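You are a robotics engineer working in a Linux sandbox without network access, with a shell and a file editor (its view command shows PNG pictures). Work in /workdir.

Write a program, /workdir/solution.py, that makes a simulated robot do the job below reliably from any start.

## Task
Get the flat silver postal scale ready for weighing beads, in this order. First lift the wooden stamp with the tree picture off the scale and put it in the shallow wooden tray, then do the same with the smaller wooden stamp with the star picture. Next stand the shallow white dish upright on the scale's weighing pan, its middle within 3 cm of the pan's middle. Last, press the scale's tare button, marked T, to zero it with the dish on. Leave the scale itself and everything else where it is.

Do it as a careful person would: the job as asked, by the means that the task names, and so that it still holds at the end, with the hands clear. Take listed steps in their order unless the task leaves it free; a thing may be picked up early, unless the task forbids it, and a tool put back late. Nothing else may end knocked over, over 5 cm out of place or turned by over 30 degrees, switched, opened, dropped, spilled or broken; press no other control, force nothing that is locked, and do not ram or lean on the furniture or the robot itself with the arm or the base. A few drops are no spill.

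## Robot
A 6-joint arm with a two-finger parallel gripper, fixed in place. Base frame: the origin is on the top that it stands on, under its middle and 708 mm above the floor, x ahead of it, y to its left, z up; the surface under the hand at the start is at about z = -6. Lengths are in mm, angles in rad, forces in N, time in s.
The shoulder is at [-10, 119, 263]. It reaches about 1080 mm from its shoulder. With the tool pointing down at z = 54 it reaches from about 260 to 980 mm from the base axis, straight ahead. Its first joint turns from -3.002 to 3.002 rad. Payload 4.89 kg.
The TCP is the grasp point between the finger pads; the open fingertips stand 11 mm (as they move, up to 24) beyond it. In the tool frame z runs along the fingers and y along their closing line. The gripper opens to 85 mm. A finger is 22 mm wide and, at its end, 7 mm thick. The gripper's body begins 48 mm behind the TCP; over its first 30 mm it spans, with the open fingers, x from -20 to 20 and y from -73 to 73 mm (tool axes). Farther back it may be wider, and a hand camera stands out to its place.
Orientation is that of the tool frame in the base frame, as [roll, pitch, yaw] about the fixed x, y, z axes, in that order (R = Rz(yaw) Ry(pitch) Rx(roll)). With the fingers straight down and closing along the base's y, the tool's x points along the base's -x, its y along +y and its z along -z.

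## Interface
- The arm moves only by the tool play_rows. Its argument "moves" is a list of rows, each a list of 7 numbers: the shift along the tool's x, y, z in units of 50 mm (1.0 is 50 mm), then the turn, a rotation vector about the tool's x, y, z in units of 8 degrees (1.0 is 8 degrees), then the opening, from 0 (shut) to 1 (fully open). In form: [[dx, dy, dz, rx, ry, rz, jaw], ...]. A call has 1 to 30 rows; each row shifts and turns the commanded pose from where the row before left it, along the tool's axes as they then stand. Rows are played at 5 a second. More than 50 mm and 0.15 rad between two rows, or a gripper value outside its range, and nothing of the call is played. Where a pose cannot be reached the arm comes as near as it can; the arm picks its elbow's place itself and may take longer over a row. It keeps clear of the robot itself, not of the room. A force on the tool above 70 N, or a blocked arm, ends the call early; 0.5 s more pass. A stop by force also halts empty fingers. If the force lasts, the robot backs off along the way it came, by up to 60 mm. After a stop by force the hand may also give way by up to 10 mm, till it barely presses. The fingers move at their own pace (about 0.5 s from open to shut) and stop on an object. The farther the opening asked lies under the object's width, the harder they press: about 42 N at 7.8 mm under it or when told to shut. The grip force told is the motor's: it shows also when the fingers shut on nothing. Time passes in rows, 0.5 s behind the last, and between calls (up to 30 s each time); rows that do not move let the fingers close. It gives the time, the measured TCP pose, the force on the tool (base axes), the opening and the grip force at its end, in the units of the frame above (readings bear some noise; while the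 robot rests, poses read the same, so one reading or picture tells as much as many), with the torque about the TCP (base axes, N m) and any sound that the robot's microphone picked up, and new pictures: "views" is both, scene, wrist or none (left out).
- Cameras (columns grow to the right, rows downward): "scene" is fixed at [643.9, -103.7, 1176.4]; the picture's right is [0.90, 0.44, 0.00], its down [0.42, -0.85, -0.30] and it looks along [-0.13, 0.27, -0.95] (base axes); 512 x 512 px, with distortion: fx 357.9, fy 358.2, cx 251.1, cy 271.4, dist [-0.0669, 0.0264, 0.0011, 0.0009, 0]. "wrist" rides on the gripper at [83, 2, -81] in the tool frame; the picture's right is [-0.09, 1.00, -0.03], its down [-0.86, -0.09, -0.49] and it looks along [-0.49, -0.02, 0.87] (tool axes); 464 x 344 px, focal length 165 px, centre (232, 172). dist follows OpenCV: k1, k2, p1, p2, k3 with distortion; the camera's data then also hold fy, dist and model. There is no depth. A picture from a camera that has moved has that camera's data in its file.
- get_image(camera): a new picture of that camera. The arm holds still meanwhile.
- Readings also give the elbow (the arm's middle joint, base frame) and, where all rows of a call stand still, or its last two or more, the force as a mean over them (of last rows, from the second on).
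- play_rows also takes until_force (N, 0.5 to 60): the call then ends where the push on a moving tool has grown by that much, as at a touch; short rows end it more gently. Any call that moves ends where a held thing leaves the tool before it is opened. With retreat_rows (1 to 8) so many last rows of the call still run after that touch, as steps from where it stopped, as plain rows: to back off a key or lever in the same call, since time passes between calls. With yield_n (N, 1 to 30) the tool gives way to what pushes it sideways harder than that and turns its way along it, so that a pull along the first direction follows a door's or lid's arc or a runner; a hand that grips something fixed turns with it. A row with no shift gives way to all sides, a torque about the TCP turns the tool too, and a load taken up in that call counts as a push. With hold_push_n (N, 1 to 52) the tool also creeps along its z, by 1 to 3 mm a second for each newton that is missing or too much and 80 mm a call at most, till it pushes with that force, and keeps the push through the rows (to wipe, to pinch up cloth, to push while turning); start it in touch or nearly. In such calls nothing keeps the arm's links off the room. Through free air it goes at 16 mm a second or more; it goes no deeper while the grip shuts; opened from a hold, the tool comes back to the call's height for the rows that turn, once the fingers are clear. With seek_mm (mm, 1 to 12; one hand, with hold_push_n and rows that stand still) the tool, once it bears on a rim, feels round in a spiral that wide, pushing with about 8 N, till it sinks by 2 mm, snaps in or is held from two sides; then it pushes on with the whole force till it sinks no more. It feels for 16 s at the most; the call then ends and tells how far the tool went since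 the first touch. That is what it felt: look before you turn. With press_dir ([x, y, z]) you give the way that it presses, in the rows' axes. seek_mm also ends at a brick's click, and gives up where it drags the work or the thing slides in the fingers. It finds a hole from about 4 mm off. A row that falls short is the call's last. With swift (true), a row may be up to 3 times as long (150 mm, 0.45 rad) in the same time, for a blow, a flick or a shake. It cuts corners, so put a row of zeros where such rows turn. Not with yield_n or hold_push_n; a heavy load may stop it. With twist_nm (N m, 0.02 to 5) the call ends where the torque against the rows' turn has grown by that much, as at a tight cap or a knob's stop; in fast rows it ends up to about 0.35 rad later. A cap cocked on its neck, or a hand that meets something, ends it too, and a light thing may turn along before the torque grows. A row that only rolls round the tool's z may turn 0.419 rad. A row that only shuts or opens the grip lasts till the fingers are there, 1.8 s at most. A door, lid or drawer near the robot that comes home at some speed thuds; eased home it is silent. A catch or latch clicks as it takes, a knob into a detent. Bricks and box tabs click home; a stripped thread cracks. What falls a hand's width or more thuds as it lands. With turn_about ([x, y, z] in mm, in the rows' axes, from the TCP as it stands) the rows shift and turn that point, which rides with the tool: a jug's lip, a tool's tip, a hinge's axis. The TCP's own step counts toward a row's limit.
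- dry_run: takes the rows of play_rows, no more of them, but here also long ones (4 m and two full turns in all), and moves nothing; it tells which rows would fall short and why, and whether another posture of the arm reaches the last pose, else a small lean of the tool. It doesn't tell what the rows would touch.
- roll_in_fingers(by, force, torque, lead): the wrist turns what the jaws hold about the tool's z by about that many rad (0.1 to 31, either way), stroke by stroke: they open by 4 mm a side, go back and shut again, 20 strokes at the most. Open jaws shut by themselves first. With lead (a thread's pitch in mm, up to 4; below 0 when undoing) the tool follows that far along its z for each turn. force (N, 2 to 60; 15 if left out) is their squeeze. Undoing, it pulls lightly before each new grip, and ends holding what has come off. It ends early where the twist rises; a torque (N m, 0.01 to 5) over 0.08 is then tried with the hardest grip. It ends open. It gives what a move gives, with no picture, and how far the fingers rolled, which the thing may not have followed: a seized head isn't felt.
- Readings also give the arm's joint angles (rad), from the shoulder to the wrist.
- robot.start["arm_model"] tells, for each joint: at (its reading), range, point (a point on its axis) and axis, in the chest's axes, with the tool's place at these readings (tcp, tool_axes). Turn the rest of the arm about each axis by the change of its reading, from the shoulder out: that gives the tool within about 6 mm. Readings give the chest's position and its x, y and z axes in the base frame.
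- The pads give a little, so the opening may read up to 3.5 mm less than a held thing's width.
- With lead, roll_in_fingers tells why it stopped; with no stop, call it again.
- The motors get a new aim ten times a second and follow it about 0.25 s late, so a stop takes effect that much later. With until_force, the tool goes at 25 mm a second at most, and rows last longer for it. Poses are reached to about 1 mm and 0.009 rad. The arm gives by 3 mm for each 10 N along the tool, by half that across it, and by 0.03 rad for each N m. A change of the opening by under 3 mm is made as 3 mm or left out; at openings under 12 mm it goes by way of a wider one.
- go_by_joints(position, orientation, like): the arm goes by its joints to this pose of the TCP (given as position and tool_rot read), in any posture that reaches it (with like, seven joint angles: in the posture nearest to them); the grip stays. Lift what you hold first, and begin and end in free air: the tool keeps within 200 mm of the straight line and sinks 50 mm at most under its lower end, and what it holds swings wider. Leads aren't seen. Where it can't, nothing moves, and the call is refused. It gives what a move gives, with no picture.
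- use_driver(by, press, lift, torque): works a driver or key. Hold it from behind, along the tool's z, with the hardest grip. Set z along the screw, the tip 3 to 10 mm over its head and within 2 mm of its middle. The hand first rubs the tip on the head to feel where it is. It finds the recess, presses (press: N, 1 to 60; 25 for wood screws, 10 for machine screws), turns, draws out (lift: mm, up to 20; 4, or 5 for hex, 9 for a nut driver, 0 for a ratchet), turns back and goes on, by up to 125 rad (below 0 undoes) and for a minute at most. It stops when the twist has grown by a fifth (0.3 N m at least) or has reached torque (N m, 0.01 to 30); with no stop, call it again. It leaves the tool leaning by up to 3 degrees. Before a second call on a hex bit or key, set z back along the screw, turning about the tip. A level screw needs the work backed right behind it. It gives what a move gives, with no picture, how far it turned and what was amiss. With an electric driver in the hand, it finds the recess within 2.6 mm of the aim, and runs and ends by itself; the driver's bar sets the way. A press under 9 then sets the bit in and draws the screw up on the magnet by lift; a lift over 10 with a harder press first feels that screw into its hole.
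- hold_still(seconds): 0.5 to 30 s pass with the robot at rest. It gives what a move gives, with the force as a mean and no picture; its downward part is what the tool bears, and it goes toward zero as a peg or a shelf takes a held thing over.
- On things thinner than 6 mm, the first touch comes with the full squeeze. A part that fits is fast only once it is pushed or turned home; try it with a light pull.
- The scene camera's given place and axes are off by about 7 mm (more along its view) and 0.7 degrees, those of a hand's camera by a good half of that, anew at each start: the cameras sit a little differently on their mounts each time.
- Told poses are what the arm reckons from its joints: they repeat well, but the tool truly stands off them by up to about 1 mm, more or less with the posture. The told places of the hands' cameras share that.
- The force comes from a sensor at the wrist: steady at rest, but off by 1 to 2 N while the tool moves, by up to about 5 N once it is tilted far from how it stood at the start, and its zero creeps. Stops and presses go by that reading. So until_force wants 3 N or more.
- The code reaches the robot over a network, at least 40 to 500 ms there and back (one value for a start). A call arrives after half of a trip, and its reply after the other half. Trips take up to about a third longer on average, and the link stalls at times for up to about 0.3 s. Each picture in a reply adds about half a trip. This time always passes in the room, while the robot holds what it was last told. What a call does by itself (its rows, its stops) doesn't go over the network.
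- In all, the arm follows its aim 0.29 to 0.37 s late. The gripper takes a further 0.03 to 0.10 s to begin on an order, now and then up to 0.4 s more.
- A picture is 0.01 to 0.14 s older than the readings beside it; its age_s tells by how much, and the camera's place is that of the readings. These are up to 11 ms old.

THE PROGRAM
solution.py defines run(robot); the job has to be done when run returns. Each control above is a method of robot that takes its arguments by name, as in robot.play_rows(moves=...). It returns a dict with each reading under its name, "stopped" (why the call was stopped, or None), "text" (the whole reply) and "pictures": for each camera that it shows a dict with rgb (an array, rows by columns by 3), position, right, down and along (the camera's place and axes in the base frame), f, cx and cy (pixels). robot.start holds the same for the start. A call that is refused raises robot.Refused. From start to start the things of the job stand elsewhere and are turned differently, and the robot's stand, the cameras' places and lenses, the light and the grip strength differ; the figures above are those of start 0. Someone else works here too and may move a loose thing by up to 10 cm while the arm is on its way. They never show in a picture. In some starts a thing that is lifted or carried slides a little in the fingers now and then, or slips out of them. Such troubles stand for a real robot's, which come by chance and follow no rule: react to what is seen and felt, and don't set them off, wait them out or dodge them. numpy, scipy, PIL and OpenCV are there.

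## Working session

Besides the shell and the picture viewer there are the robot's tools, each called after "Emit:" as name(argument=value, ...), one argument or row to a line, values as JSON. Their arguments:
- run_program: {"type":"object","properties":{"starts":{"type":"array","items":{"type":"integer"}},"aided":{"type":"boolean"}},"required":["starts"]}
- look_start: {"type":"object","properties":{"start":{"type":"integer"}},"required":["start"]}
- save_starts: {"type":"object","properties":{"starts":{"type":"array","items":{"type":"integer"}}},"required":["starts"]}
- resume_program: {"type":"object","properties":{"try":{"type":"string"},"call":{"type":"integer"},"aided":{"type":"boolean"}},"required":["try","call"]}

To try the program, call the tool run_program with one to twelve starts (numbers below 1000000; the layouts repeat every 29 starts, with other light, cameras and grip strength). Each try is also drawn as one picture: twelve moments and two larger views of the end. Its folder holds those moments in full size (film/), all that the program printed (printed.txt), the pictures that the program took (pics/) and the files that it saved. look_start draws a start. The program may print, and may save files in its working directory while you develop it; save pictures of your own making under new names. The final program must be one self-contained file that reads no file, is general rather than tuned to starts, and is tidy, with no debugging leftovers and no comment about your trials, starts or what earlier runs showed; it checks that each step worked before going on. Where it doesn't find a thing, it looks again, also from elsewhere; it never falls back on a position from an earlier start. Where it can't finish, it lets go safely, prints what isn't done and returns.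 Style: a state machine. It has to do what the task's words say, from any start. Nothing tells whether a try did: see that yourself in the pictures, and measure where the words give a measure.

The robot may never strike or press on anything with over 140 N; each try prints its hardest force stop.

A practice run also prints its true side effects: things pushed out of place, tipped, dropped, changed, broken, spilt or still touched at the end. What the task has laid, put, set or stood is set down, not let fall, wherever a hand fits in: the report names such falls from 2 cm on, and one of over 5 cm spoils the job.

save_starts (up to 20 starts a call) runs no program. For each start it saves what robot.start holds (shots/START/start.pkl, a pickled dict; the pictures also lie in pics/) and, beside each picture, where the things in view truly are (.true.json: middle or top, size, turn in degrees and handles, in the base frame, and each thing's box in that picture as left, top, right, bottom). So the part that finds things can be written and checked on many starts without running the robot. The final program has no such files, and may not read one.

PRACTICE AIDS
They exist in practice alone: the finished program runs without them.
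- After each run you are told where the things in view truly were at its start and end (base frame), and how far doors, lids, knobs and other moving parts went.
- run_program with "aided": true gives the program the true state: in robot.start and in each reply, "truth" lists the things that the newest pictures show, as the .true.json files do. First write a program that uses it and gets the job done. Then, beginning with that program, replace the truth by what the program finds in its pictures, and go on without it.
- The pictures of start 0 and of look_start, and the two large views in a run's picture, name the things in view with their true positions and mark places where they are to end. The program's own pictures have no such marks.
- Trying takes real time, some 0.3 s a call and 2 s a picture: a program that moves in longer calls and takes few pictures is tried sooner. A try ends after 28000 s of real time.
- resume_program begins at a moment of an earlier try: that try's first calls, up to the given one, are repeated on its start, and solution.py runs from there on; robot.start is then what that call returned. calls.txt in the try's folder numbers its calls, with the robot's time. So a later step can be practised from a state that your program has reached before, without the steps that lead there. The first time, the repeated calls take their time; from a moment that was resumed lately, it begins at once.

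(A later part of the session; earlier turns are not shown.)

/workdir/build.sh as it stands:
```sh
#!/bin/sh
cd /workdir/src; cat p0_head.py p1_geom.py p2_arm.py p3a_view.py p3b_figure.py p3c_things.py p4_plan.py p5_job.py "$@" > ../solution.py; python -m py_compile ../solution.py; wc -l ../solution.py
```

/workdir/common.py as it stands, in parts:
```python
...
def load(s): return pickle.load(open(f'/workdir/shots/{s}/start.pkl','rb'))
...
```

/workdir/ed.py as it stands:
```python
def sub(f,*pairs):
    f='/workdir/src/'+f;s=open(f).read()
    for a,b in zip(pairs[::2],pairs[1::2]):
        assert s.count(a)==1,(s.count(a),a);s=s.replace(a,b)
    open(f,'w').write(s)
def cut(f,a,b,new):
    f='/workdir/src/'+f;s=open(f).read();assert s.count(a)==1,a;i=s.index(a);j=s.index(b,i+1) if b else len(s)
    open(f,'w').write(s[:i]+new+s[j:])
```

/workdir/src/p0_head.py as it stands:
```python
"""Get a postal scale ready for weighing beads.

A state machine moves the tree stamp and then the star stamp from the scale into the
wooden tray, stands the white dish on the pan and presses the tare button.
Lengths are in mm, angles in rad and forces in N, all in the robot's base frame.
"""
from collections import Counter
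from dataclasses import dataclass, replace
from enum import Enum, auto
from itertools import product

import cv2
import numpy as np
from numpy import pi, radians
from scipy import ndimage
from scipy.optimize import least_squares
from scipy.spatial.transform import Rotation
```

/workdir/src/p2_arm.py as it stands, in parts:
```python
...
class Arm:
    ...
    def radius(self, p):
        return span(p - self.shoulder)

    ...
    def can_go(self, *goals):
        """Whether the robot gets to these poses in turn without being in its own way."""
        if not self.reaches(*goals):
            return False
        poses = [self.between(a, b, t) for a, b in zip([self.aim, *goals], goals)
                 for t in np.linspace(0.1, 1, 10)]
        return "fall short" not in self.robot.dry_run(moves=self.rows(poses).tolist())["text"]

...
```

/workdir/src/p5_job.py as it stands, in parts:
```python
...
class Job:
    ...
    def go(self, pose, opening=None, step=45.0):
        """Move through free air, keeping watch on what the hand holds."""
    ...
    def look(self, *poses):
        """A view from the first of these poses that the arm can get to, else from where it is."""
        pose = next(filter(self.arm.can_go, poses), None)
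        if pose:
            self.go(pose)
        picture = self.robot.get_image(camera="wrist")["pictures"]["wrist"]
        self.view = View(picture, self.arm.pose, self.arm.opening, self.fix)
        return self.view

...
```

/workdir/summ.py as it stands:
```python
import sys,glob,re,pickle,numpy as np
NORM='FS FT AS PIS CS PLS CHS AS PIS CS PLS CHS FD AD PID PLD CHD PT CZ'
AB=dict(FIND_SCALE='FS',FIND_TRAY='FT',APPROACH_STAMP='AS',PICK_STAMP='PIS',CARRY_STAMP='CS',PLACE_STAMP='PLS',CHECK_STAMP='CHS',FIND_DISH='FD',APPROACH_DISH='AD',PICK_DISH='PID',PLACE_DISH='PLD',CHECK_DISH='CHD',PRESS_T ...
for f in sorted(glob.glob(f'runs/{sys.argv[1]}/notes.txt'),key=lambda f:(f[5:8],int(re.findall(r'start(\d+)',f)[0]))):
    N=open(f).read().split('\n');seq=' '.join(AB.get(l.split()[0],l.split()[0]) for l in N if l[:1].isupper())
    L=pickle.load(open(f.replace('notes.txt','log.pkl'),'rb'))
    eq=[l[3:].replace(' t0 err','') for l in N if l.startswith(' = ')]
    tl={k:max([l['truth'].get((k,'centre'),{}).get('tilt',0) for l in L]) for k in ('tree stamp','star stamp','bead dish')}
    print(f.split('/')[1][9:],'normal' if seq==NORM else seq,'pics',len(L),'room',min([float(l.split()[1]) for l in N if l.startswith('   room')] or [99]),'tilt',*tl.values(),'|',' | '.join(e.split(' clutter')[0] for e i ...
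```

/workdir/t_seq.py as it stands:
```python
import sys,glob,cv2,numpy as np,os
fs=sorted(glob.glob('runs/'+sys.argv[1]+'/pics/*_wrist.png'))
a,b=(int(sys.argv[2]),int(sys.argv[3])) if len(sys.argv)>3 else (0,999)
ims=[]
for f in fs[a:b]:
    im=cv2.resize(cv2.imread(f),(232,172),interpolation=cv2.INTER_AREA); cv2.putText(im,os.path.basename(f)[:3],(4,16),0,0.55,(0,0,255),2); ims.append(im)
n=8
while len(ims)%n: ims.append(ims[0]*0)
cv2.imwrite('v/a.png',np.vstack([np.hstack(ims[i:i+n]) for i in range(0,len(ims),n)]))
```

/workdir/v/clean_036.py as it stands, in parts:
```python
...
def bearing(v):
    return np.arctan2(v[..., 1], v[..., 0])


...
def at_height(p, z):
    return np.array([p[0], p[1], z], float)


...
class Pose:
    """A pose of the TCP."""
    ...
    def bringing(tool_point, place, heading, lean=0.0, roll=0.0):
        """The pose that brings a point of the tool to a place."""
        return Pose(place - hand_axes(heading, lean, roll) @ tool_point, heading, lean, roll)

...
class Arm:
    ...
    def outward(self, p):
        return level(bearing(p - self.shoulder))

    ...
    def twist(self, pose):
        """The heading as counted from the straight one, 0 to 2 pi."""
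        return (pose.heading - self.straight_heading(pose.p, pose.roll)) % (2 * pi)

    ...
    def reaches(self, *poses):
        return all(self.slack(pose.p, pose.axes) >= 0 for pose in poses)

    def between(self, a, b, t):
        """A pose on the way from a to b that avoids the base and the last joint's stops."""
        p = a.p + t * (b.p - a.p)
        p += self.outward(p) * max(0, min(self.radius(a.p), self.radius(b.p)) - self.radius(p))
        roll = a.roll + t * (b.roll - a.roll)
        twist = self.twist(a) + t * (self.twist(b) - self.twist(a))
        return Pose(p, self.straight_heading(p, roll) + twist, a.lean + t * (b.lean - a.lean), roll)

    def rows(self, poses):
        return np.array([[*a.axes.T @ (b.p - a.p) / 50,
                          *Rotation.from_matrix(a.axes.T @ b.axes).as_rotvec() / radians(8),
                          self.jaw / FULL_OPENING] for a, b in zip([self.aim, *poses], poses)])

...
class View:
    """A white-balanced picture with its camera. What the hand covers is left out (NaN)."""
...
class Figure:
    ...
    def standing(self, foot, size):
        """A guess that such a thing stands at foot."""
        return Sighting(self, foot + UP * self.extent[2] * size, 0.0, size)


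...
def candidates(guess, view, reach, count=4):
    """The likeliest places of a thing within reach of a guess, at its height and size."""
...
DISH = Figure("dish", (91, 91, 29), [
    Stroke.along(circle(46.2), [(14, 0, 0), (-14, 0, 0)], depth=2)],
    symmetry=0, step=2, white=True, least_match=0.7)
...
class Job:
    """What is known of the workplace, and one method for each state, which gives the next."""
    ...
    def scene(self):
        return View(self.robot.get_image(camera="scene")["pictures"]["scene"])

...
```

View /workdir/v/a.png

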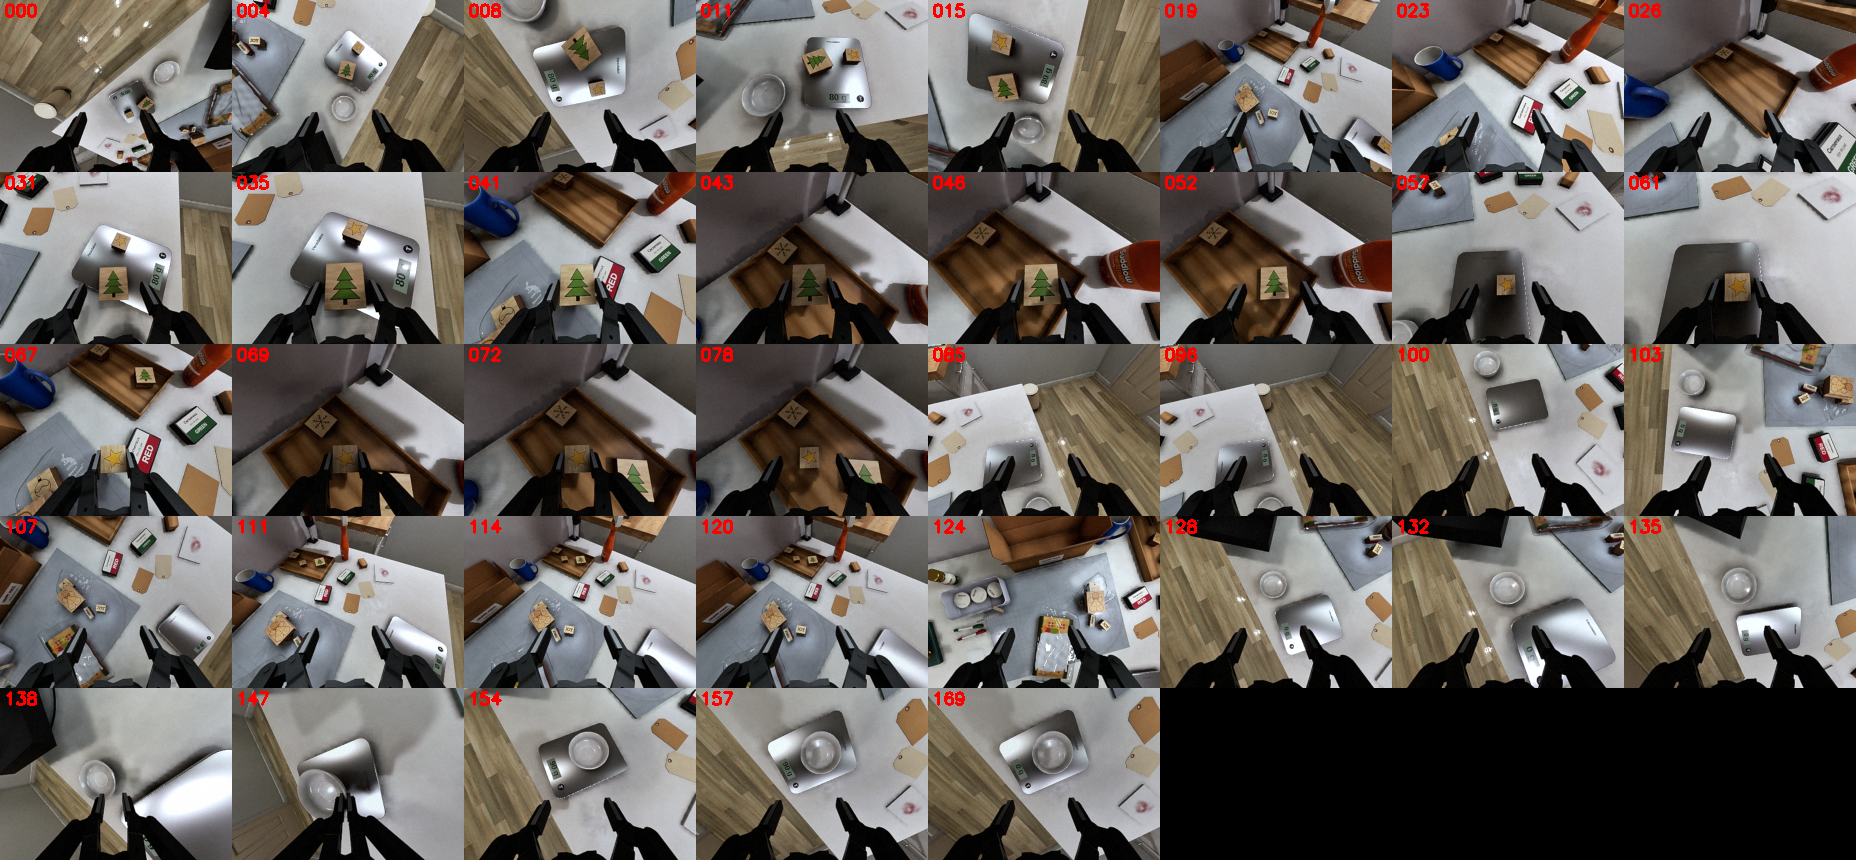

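```bash
cd /workdir && sed -n 62,100p runs/037_start1023/calls.txt | tr '\n' ';'; echo; cat src/p9_log.py; cat runs/037_start1023/pics/085_wrist.json
```

```text
62 127.3 s play_rows;63 128.7 s play_rows;64 129.0 s get_image;65 129.7 s dry_run;66 134.5 s play_rows;67 134.8 s get_image;68 135.3 s dry_run;69 135.6 s dry_run;70 135.9 s dry_run;71 136.2 s dry_run;72 136.5 s dry_run;73 136.8 s dry_run;74 137.1 s dry_run;75 137.4 s dry_run;76 137.6 s dry_run;77 137.9 s get_image;78 138.5 s dry_run;79 144.9 s play_rows;80 145.2 s get_image;81 145.8 s dry_run;82 148.6 s play_rows;83 148.9 s get_image;84 149.5 s dry_run;85 155.1 s play_rows;86 155.4 s get_image;87 155.9 s get_image;88 156.4 s dry_run;89 158.8 s play_rows;90 159.1 s get_image;91 159.7 s dry_run;92 161.7 s play_rows;93 162.0 s get_image;94 162.7 s dry_run;95 162.9 s dry_run;96 163.2 s dry_run;97 163.5 s dry_run;98 163.8 s dry_run;99 164.1 s get_image;100 164.5 s dry_run;


class _Logged:
    def __init__(s, robot):
        s._r = robot; s.log = []; s.notes = []; s.truth = {}; s.fresh = []; s.label = 'START'; s.reply = robot.start; s._note(robot.start)
    def _note(s, r, k={}):
        if 'position' in r: s.reply = r
        for t in r.get('truth') or []:
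            s.truth[t['name'], 'top' if 'top' in t else 'centre'] = t
        if r.get('pictures'): s.fresh = [t['name'] for t in r.get('truth') or []]
        if r.get('heard') or r.get('stopped') or 'until_force' in k or s.label == 'PRESS_TARE' and 'position' in r: s.notes.append(f"   reply heard={r.get('heard')} stopped={str(r.get('stopped'))[:40]} z={r['position'][2]:.1f} F={np.round(r['contact_force'])} w={r['gripper_width']}")
        for c, p in (r.get('pictures') or {}).items():
            s.log.append(dict(label=s.label, camera=c, pic=p, truth=dict(s.truth), fresh=s.fresh, reply={k: v for k, v in s.reply.items() if k not in ('pictures', 'truth', 'text')}))
        return r
    def __getattr__(s, n):
        a = getattr(s._r, n)
        return a if n in ('start', 'Refused') else lambda **k: s._note(a(**k), k)
def _err(r, s):
    o = f"{s.figure.name[:5]} m{s.match:.2f} t{np.degrees(np.hypot(*s.tilt)):.0f}"
    T = r.truth
    try:
        k = T['wooden stamp tray', 'top']['size'][0] / 262
        if s.figure is SCALE: t = T['postal scale pan', 'top']; d = s.at(PAN) - t['top']
        elif s.figure is TRAY: t = T['wooden stamp tray', 'top']; d = s.top - UP * 20 * k - t['top']
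        else: t = T[{'dish': 'bead dish'}.get(s.figure.name, s.figure.name), 'centre']; d = s.at((0, 0, -s.figure.extent[2] / 2)) - t['centre']; o += f"/{t['tilt']}"
        return o + f" err {d[0]:.1f} {d[1]:.1f} {d[2]:.1f} y{np.degrees(wrap(s.yaw - radians(t['yaw']), s.figure.symmetry or 1e-9)):.1f} k{s.size / k:.3f}"
    except KeyError: return o + f" at {s.top.round()}"
_run = run
def run(robot):
    import pickle, traceback
    r = _Logged(robot); G = globals(); old = {}
    def state(name):
        f = old[name] = getattr(Job, name)
        def g(job):
            r.label = name.upper(); r.notes.append(f"{r.label} #{len(r.log)} t={r.reply['t']:.0f}")
            out = f(job)
            if name == 'find_scale' and job.scale: np.save('fix.npy', job.fix); r.notes.append(' = ' + _err(r, job.scale))
            if name == 'find_tray' and job.tray: r.notes.append(' = ' + _err(r, job.tray) + f' clutter {[(round(b.height), round(b.rounding)) for b in job.clutter]}')
            if name in ('find_dish', 'check_dish'): r.notes.append(' = ' + _err(r, job.dish))
            if name == 'find_stamp' and job.stamps: r.notes.append(' = ' + _err(r, job.stamps[0]))
            return out
        setattr(Job, name, g)
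    for st in list(State)[:-1]: state(st.name.lower())
    state('after_slip')
    lo, pt = locate, plan_tray
    def locate2(guess, view, reach, **k):
        s = lo(guess, view, reach, **k); r.notes.append(f"   #{len(r.log) - 1} " + _err(r, s)); return s
    def plan2(*a):
        o = pt(*a); r.notes.append(f"   room {o[0]:.1f} z {a[3][0].pose(o[1], o[2]).p[2]:.1f}"); return o
    G['locate'], G['plan_tray'] = locate2, plan2
    try: _run(r)
    finally:
        G['locate'], G['plan_tray'] = lo, pt
        for n, f in old.items(): setattr(Job, n, f)
        pickle.dump(r.log, open('log.pkl', 'wb')); open('notes.txt', 'w').write('\n'.join(r.notes) + '\n')
{"position": [217.1, -456.9, 356.0], "right": [-0.9495, -0.3135, 0.004], "down": [-0.2879, 0.867, -0.4068], "along": [0.1241, -0.3874, -0.9135], "f": 146.2, "cx": 232.0, "cy": 172.0, "age_s": 0.039}
```

```bash
cd /workdir && cat > src/p9_dry.py <<'E'


def run(robot):
    job = Job(robot); arm = job.arm; job.table = -2
    print(arm.aim, arm.twist(arm.aim), robot.start['joint angles'])
    for place in ([183, -309, -2.],):
        place = np.array(place)
        focus = job.camera + job.sight * 320
        heading = bearing(arm.outward(place)) + radians(170)
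        for more in (0, -40, -110):
            g = Pose.bringing(focus, place, heading + radians(more), radians(30))
            poses = [arm.between(arm.aim, g, t) for t in np.linspace(0.1, 1, 10)]
            print(more, g, arm.reaches(g), robot.dry_run(moves=arm.rows(poses).tolist())['text'][:600])
E
./build.sh p9_dry.py; cat > t_cand.py <<'E'
import sys,json,cv2,numpy as np,importlib.util
sp=importlib.util.spec_from_file_location('S','v/clean_036.py');S=importlib.util.module_from_spec(sp);sys.modules['S']=S;sp.loader.exec_module(S)
import glob
d='runs/037_start1023/pics/'
print(sorted(glob.glob(d+'*scene.png')))
def pic(n):
    p=json.load(open(d+n+'.json')); p={k:np.array(v) if isinstance(v,list) else v for k,v in p.items()}; p['rgb']=cv2.imread(d+n+'.png')[...,::-1].copy(); return p
near=np.array([347,-428,16.])
g=S.DISH.standing(S.at_height(near,3),1.12)
for n in ['000_scene','000_wrist','004_wrist']+[f[-13:-4] for f in sorted(glob.glob(d+'*scene.png'))[1:]]:
    print(n,[(c.top[:2].round().tolist(),round(float(c.match),2)) for c in S.candidates(g,S.View(pic(n)),750,count=8) if c.match>.4])
E
python t_cand.py
```

```text
1468 ../solution.py
['runs/037_start1023/pics/000_scene.png', 'runs/037_start1023/pics/082_scene.png', 'runs/037_start1023/pics/108_scene.png', 'runs/037_start1023/pics/125_scene.png']
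000_scene [([194.0, -301.0], 0.82), ([209.0, -287.0], 0.71), ([185.0, -281.0], 0.62), ([765.0, -166.0], 0.49), ([760.0, -157.0], 0.49), ([312.0, 100.0], 0.46), ([820.0, -336.0], 0.45), ([281.0, -440.0], 0.45)]
000_wrist [([364.0, -866.0], 0.94), ([194.0, -313.0], 0.82), ([191.0, -321.0], 0.76), ([1028.0, -569.0], 0.52), ([762.0, 284.0], 0.49), ([823.0, -347.0], 0.46), ([754.0, 270.0], 0.46), ([840.0, -336.0], 0.44)]
004_wrist [([180.0, -298.0], 0.8), ([188.0, -295.0], 0.75), ([191.0, -307.0], 0.74), ([307.0, -471.0], 0.52), ([396.0, -422.0], 0.42), ([384.0, -367.0], 0.4)]
082_scene [([1019.0, -607.0], 0.52), ([402.0, -281.0], 0.45), ([76.0, 68.0], 0.45), ([393.0, 126.0], 0.44), ([907.0, -1.0], 0.42), ([183.0, 62.0], 0.42), ([823.0, -333.0], 0.42), ([731.0, -543.0], 0.41)]
108_scene [([765.0, -166.0], 0.49), ([10.0, 34.0], 0.44), ([823.0, -333.0], 0.43), ([517.0, -341.0], 0.42), ([396.0, 132.0], 0.41), ([731.0, -543.0], 0.4), ([312.0, 100.0], 0.4), ([442.0, -272.0], 0.4)]
125_scene [([194.0, -301.0], 0.83), ([209.0, -287.0], 0.72), ([197.0, -278.0], 0.71), ([185.0, -281.0], 0.63), ([765.0, -168.0], 0.51), ([180.0, -298.0], 0.49), ([168.0, -284.0], 0.45), ([734.0, -540.0], 0.45)]
```

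Emit:
resume_program(
  try="037_start1023",
  call=67,
)

```text
start 1023: the program crashed; ended at 135 s after 0 calls; force stops 0; side effects: none; picture: runs/038_start1023/film.png
truly, at the start (base frame, mm): tree stamp middle [324.0, -377.0, 29.0], turned -126.0 degrees; wooden stamp tray top [1024.0, -158.0, 4.0], turned -136.0 degrees; star stamp middle [390.0, -452.0, 29.0], turned 29.0 degrees; bead dish middle [183.0, -309.0, 14.0], turned 1.0 degrees; postal scale pan top [364.0, -419.0, 16.0], turned -61.0 degrees; postal scale tare button middle [297.0, -522.0, 17.0], slid to -0.0 (shut 0.0, open 2.0); postal scale middle [347.0, -428.0, 7.0], turned -61.0 degrees
truly, at the end (base frame, mm): tree stamp middle [985.0, -235.0, 16.0], turned -95.0 degrees; wooden stamp tray top [1024.0, -158.0, 4.0], turned -136.0 degrees; star stamp middle [1025.0, -131.0, 16.0], turned 1.0 degrees; bead dish middle [183.0, -309.0, 14.0], turned 1.0 degrees; postal scale pan top [364.0, -419.0, 16.0], turned -61.0 degrees; postal scale tare button middle [297.0, -522.0, 17.0], slid to -0.0 (shut 0.0, open 2.0); postal scale middle [347.0, -428.0, 7.0], turned -61.0 degrees
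truly, parts that move: postal scale tare button slides from 0 (shut) to 2 (open) mm: -0 at the start, -0 to -0 on the way, -0 at the end; mailing box right flap turns from 0 (shut) to 106 (open) degrees: 106 at the start, 106 to 106 on the way, 106 at the end; video light switch turns from -12 (shut) to 12 (open) degrees: 12 at the start, 12 to 12 on the way, 12 at the end
Traceback (most recent call last):
  File "solution.py", line 1459, in run
    job = Job(robot); arm = job.arm; job.table = -2
  File "solution.py", line 986, in __init__
    self.overviews = [View(pictures["scene"]), self.view]
                           ~~~~~~~~^^^^^^^^^
KeyError: 'scene'
```

```bash
cd /workdir && sed -i "s/    job = Job(robot); arm/    robot.start['pictures'].update(robot.get_image(camera='scene')['pictures']); job = Job(robot); arm/" src/p9_dry.py && ./build.sh p9_dry.py
```

```text
1468 ../solution.py
```

Emit:
resume_program(
  try="037_start1023",
  call=67,
)

```text
start 1023: the program ran to its end; ended at 136 s after 4 calls; force stops 0; side effects: none; picture: runs/039_start1023/film.png
truly, at the start (base frame, mm): tree stamp middle [324.0, -377.0, 29.0], turned -126.0 degrees; wooden stamp tray top [1024.0, -158.0, 4.0], turned -136.0 degrees; star stamp middle [390.0, -452.0, 29.0], turned 29.0 degrees; bead dish middle [183.0, -309.0, 14.0], turned 1.0 degrees; postal scale pan top [364.0, -419.0, 16.0], turned -61.0 degrees; postal scale tare button middle [297.0, -522.0, 17.0], slid to -0.0 (shut 0.0, open 2.0); postal scale middle [347.0, -428.0, 7.0], turned -61.0 degrees
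truly, at the end (base frame, mm): tree stamp middle [985.0, -235.0, 16.0], turned -95.0 degrees; wooden stamp tray top [1024.0, -158.0, 4.0], turned -136.0 degrees; star stamp middle [1025.0, -131.0, 16.0], turned 1.0 degrees; bead dish middle [183.0, -309.0, 14.0], turned 1.0 degrees; postal scale pan top [364.0, -419.0, 16.0], turned -61.0 degrees; postal scale tare button middle [297.0, -522.0, 17.0], slid to -0.0 (shut 0.0, open 2.0); postal scale middle [347.0, -428.0, 7.0], turned -61.0 degrees
truly, parts that move: postal scale tare button slides from 0 (shut) to 2 (open) mm: -0 at the start, -0 to -0 on the way, -0 at the end
Pose(p=array([ 222.6, -462.9,  243.1]), heading=np.float64(-1.2079999999999997), lean=np.float64(0.8750000000000001), roll=np.float64(0.0005926535897930733)) 0.30178275871366966 [-1.705, 0.115, 0.0, 2.616, 3.541, 1.196, 2.806]
0 Pose(p=array([ 200.59600131, -443.37578952,  192.20242861]), heading=np.float64(1.7753740672425218), lean=np.float64(0.5235987755982988), roll=0.0) True would fall short: row 2, 3, 4, 5, 6, 7, 8, 9, 10 (row 2: the arm would meet the robot's body; short by 5.0 mm and 0.244 rad; another posture of the arm reaches the last pose)
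-40 Pose(p=array([ 110.10422647, -423.24831848,  192.20242861]), heading=np.float64(1.07724236644479), lean=np.float64(0.5235987755982988), roll=0.0) True would fall short: row 2, 3, 4, 5, 6, 7, 8, 9, 10 (row 2: the arm would meet the robot's body; short by 10.0 mm and 0.175 rad; another posture of the arm reaches the last pose)
-110 Pose(p=array([  50.70987528, -279.57560579,  192.20242861]), heading=np.float64(-0.14448810995124073), lean=np.float64(0.5235987755982988), roll=0.0) True would fall short: row 3, 4, 5, 6 (row 3: the arm would meet the robot's body; short by 26.0 mm and 0.122 rad; no clear posture reaches the last pose from here; it does with the tool turned by [-0.14, 0.209, -0.087] rad about the base axes)
```

```bash
cd /workdir && python - <<'E'
from ed import *
sub('p5_job.py', '''        pose = next(filter(self.arm.can_go, poses), None)
        if pose:
            self.go(pose)
        picture = self.robot.get_image(camera="wrist")["pictures"]["wrist"]
        self.view = View(picture, self.arm.pose, self.arm.opening, self.fix)
''', '''        arm, ways = self.arm, [[pose] for pose in poses]
        if arm.radius(arm.aim.p) < 600:  # so near, a leaning hand may meet the arm as it turns
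            ways += [[replace(arm.aim, lean=radians(15)), pose] for pose in poses]
        for pose in next((way for way in ways if arm.can_go(*way)), []):
            self.go(pose)
        picture = self.robot.get_image(camera="wrist")["pictures"]["wrist"]
        self.view = View(picture, arm.pose, arm.opening, self.fix)
''')
E
./build.sh p9_log.py
```

```text
1512 ../solution.py
```

Emit:
run_program(
  starts=[1023],
  aided=true,
)

```text
start 1023: the program ran to its end; ended at 225 s after 131 calls; force stops 0; side effects: none; picture: runs/040_start1023/film.png
truly, at the start (base frame, mm): tree stamp middle [324.0, -377.0, 29.0], turned -126.0 degrees; wooden stamp tray top [1024.0, -158.0, 4.0], turned -136.0 degrees; star stamp middle [390.0, -452.0, 29.0], turned 29.0 degrees; bead dish middle [183.0, -309.0, 14.0], turned 1.0 degrees; postal scale pan top [364.0, -419.0, 16.0], turned -61.0 degrees; postal scale tare button middle [297.0, -522.0, 17.0], slid to -0.0 (shut 0.0, open 2.0); postal scale middle [347.0, -428.0, 7.0], turned -61.0 degrees
truly, at the end (base frame, mm): tree stamp middle [1051.0, -156.0, 16.0], turned -90.0 degrees; wooden stamp tray top [1024.0, -158.0, 4.0], turned -136.0 degrees; star stamp middle [947.0, -194.0, 16.0], turned -4.0 degrees; bead dish middle [361.0, -419.0, 33.0], turned 32.0 degrees; postal scale pan top [364.0, -419.0, 16.0], turned -61.0 degrees; postal scale tare button middle [297.0, -522.0, 17.0], slid to -0.0 (shut 0.0, open 2.0); postal scale middle [347.0, -428.0, 7.0], turned -61.0 degrees; cream chipboard tag middle [677.0, -415.0, -2.0], turned -17.0 degrees; brown chipboard tag middle [638.0, -297.0, -2.0], turned -38.0 degrees
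truly, parts that move: postal scale tare button slides from 0 (shut) to 2 (open) mm: -0 at the start, -0 to 2.1 on the way, -0 at the end; mailing box right flap turns from 0 (shut) to 106 (open) degrees: 106 at the start, 106 to 106 on the way, 106 at the end; video light switch turns from -12 (shut) to 12 (open) degrees: 12 at the start, 12 to 12 on the way, 12 at the end
The stamps are in the tray, the dish is on the pan and the scale reads zero.
```

```bash
cd /workdir && python summ.py '040*'; sed -n '/FIND_DISH/,$p' runs/040_start1023/notes.txt | cut -c1-110 | head -50; python t_seq.py 040_start1023
```

```text
1023 FS FT AS PIS CS PLS CHS AS PIS CS PLS CHS FD AD PID FD AD PID PLD CHD PT CZ pics 34 room 20.0 tilt 0 2 5 | scale m0.87 -0.1 -0.2 0.1 y0.1 k0.995 | tray m0.99 0.9 -0.3 -0.6 y0.4 k1.001
FIND_DISH #21 t=125
   #22 dish m0.63 t0/0 err 264.5 -560.0 1.0 y-0.0 k0.997
   #23 dish m1.00 t0/0 err 0.4 0.8 -0.9 y0.0 k0.995
   #25 dish m1.00 t0/0 err 0.2 0.1 -0.2 y0.0 k0.995
   #25 dish m0.80 t11/0 err 6.0 -12.5 16.9 y-0.0 k0.996
   #25 dish m0.96 t3/0 err 0.3 0.7 -1.5 y0.0 k0.995
   #25 dish m0.59 t4/0 err 0.3 5.0 13.4 y-0.0 k0.995
 = dish m0.00 t0/0 err 0.3 0.2 -0.7 y0.0 k0.995
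APPROACH_DISH #26 t=150
   #26 dish m0.93 t0/0 err -0.5 0.8 -0.7 y0.0 k0.996
PICK_DISH #27 t=155
   reply heard=None stopped=None z=36.9 F=[-2. -1. -2.] w=30.2
FIND_DISH #27 t=166
   #28 dish m1.00 t1/0 err 0.7 -0.1 -0.4 y-0.0 k0.996
   #28 dish m0.71 t7/0 err 10.5 -6.3 16.3 y-0.0 k0.996
   #28 dish m0.90 t4/0 err 0.3 0.3 -1.5 y-0.0 k0.995
   #28 dish m0.72 t11/0 err 6.3 -3.3 16.8 y-0.0 k0.996
 = dish m0.00 t0/0 err 0.7 -0.0 -0.7 y0.0 k0.995
APPROACH_DISH #29 t=174
   #29 dish m0.95 t0/0 err 0.0 -0.1 -0.7 y0.0 k0.997
PICK_DISH #30 t=178
   reply heard=None stopped=None z=37.0 F=[-2. -0. -1.] w=29.5
PLACE_DISH #30 t=189
   #30 scale m0.28 t0 err -12.6 -7.2 0.1 y176.9 k0.999
   reply heard=None stopped=stopped in row 13: the force on the tool z=55.8 F=[-3. -1. -2.] w=5.0
CHECK_DISH #31 t=201
   #32 scale m0.90 t0 err -0.0 -0.3 0.2 y0.1 k0.996
   #32 dish m0.88 t0/0 err 0.2 -0.2 -0.6 y0.0 k0.997
 = dish m0.91 t1/0 err 0.5 -0.5 0.7 y0.0 k0.997
PRESS_TARE #33 t=207
   reply heard=None stopped=None z=93.8 F=[1. 0. 0.] w=0.0
   reply heard=None stopped=None z=48.8 F=[-0. -0.  0.] w=0.0
   reply heard=None stopped=None z=45.6 F=[-0. -0. -0.] w=0.0
   reply heard=click stopped=None z=43.4 F=[-0.  0.  2.] w=0.0
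   reply heard=None stopped=None z=42.4 F=[-0.  2.  6.] w=0.0
   reply heard=None stopped=None z=93.7 F=[-0.  0. -0.] w=0.0
CHECK_ZERO #33 t=220
   #33 scale m0.90 t0 err -0.1 -0.0 0.2 y0.1 k0.997
   #33 dish m0.84 t1/0 err 0.1 -0.1 0.7 y0.0 k0.997
```

View /workdir/v/a.png

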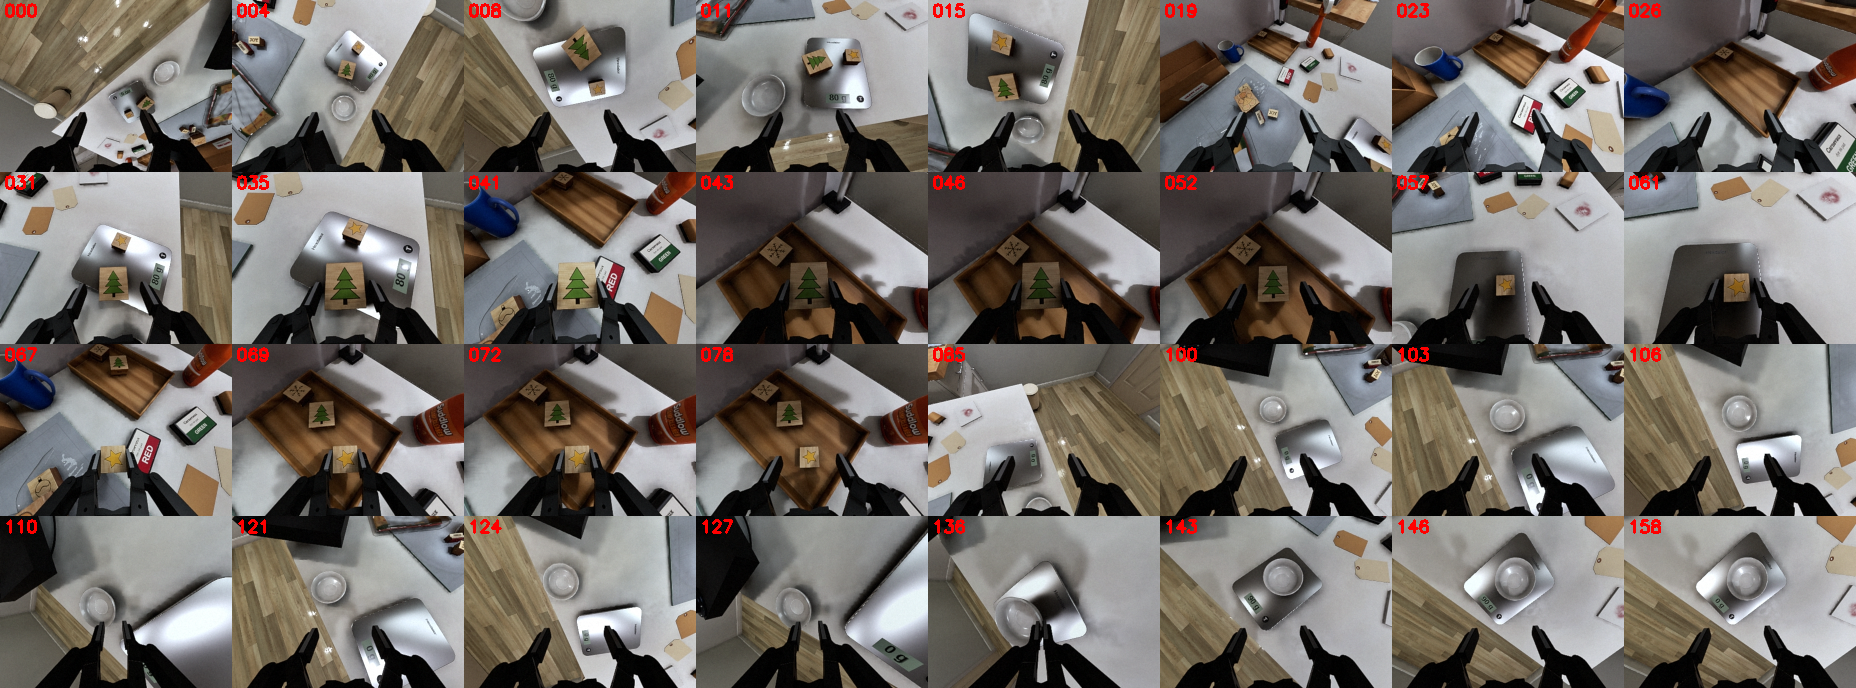

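```bash
cd /workdir; awk '$2>148 && $2<192' runs/040_start1023/calls.txt | tr '\n' ';'; echo; sed -n '/FIND_DISH/,/PLACE_DISH/p' runs/035_start2052/notes.txt | cut -c1-110 | grep -v "^   #"; python summ.py '0*' 2>/dev/null | grep "PID FD" | cut -c1-150
```

```text
85 150.4 s play_rows;86 150.7 s get_image;87 151.9 s dry_run;88 154.7 s play_rows;89 154.9 s get_image;90 156.8 s play_rows;91 160.2 s play_rows;92 161.7 s play_rows;93 163.5 s play_rows;94 165.5 s play_rows;95 167.2 s play_rows;96 167.5 s dry_run;97 170.3 s play_rows;98 170.6 s get_image;99 171.0 s dry_run;100 173.6 s play_rows;101 173.9 s get_image;102 175.3 s dry_run;103 178.4 s play_rows;104 178.8 s get_image;105 180.6 s play_rows;106 183.9 s play_rows;107 185.7 s play_rows;108 187.3 s play_rows;109 188.8 s play_rows;110 191.8 s play_rows;
FIND_DISH #21 t=108
 = dish m0.00 t0/0 err -0.1 0.8 -1.2 y0.0 k0.999
APPROACH_DISH #25 t=119
PICK_DISH #26 t=122
   reply heard=None stopped=None z=34.4 F=[ 0. -2.  0.] w=29.7
FIND_DISH #26 t=131
 = dish m0.00 t0/0 err -0.6 -0.2 -1.3 y0.0 k0.994
APPROACH_DISH #28 t=137
PICK_DISH #29 t=140
   reply heard=None stopped=None z=34.7 F=[-2.  0.  0.] w=30.4
PLACE_DISH #29 t=149
1006 FS FT AS PIS CS PLS CHS AS PIS CS PLS CHS FD AD PID FD AD PID FD AD PID PLD CHD PT CZ pics 36 room 20.0 tilt 1 0 3 | scale m0.69 0.2 0.5 -0.6 y-0
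2052 FS FT AS PIS CS PLS CHS AS PIS CS PLS CHS FD AD PID FD AD PID PLD CHD PT CZ pics 33 room 8.9 tilt 0 1 4 | scale m0.78 -0.7 1.1 -0.4 y0.6 k0.995 |
1023 FS FT AS PIS CS PLS CHS AS PIS CS PLS CHS FD AD PID FD AD PID PLD CHD PT CZ pics 34 room 20.0 tilt 0 2 5 | scale m0.87 -0.1 -0.2 0.1 y0.1 k0.995 
```

```bash
cd /workdir && cat > solution.py <<'E'
def run(robot):
    r=robot.start
    print(r['text'][:500])
    for _ in range(2):
        r=robot.hold_still(seconds=0.5); print(r['t'],r['gripper_width'],r['gripper_force'],r['position'])
E
```

```text
(no output)
```

Emit:
resume_program(
  try="040_start1023",
  call=92,
)

```text
start 1023: the program ran to its end; ended at 164 s after 2 calls; force stops 0; side effects: none; picture: runs/041_start1023/film.png
truly, at the start (base frame, mm): tree stamp middle [324.0, -377.0, 29.0], turned -126.0 degrees; wooden stamp tray top [1024.0, -158.0, 4.0], turned -136.0 degrees; star stamp middle [390.0, -452.0, 29.0], turned 29.0 degrees; bead dish middle [183.0, -309.0, 14.0], turned 1.0 degrees; postal scale pan top [364.0, -419.0, 16.0], turned -61.0 degrees; postal scale tare button middle [297.0, -522.0, 17.0], slid to -0.0 (shut 0.0, open 2.0); postal scale middle [347.0, -428.0, 7.0], turned -61.0 degrees
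truly, at the end (base frame, mm): tree stamp middle [1051.0, -156.0, 16.0], turned -90.0 degrees; wooden stamp tray top [1024.0, -158.0, 4.0], turned -136.0 degrees; star stamp middle [947.0, -194.0, 16.0], turned -4.0 degrees; bead dish middle [128.0, -316.0, 14.0], turned 1.0 degrees; postal scale pan top [364.0, -419.0, 16.0], turned -61.0 degrees; postal scale middle [347.0, -428.0, 7.0], turned -61.0 degrees; brown chipboard tag middle [638.0, -297.0, -2.0], turned -38.0 degrees; joy stamp middle [569.0, -77.0, 16.0], turned -113.0 degrees; white wrapping paper middle [358.0, 83.0, 19.0]; large cellophane bag middle [387.0, 73.0, 18.0]; paper gift bag middle [371.0, 90.0, 11.0]
truly, parts that move: postal scale tare button slides from 0 (shut) to 2 (open) mm: -0 at the start, -0 to -0 on the way, -0 at the end; mailing box right flap turns from 0 (shut) to 106 (open) degrees: 106 at the start, 106 to 106 on the way, 106 at the end; video light switch turns from -12 (shut) to 12 (open) degrees: 12 at the start, 12 to 12 on the way, 12 at the end
t: 161.7
position: [230.5, -326.4, 37.2]
tool_rot: [-2.71, -0.229, 1.243]
contact_force: [-2.5, -1.6, -1.5]
mean force: [-2.35, -1.21, -1.55]
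moment: [0.36, -0.19, -0.14]
gripper_width: 0.0
gripper_force: 51.7
joint angles: [-1.304, 0.466, 0.0, 2.21, 2.244, 1.805, 0.595]
elbow: [116.9, -182.0, 643.2]
joints allow a turn about the tool's z of: [2.443, -3.665]
chest position: [-0.1, 0.0, 262.8]
chest axes: [[1.0, 0.0, 0.0], [0.0, 1.0, 0.0], [0.0, 0.0, 1.0]]
163.0 0.0 52.0 [230.5, -326.4, 37.2]
164.3 0.0 51.8 [230.5, -326.4, 37.3]
```

```bash
cd /workdir && ./build.sh && cp solution.py v/clean_042.py && awk 'length>100' solution.py; grep -n "print(\|open(\|imwrite\|truth\|pickle" solution.py
```

```text
1457 ../solution.py
1454:        print("The stamps are in the tray, the dish is on the pan and the scale reads zero.")
1456:        print(f"Stopping, as {trouble}. Not done: {'; '.join(job.to_do)}.")
```

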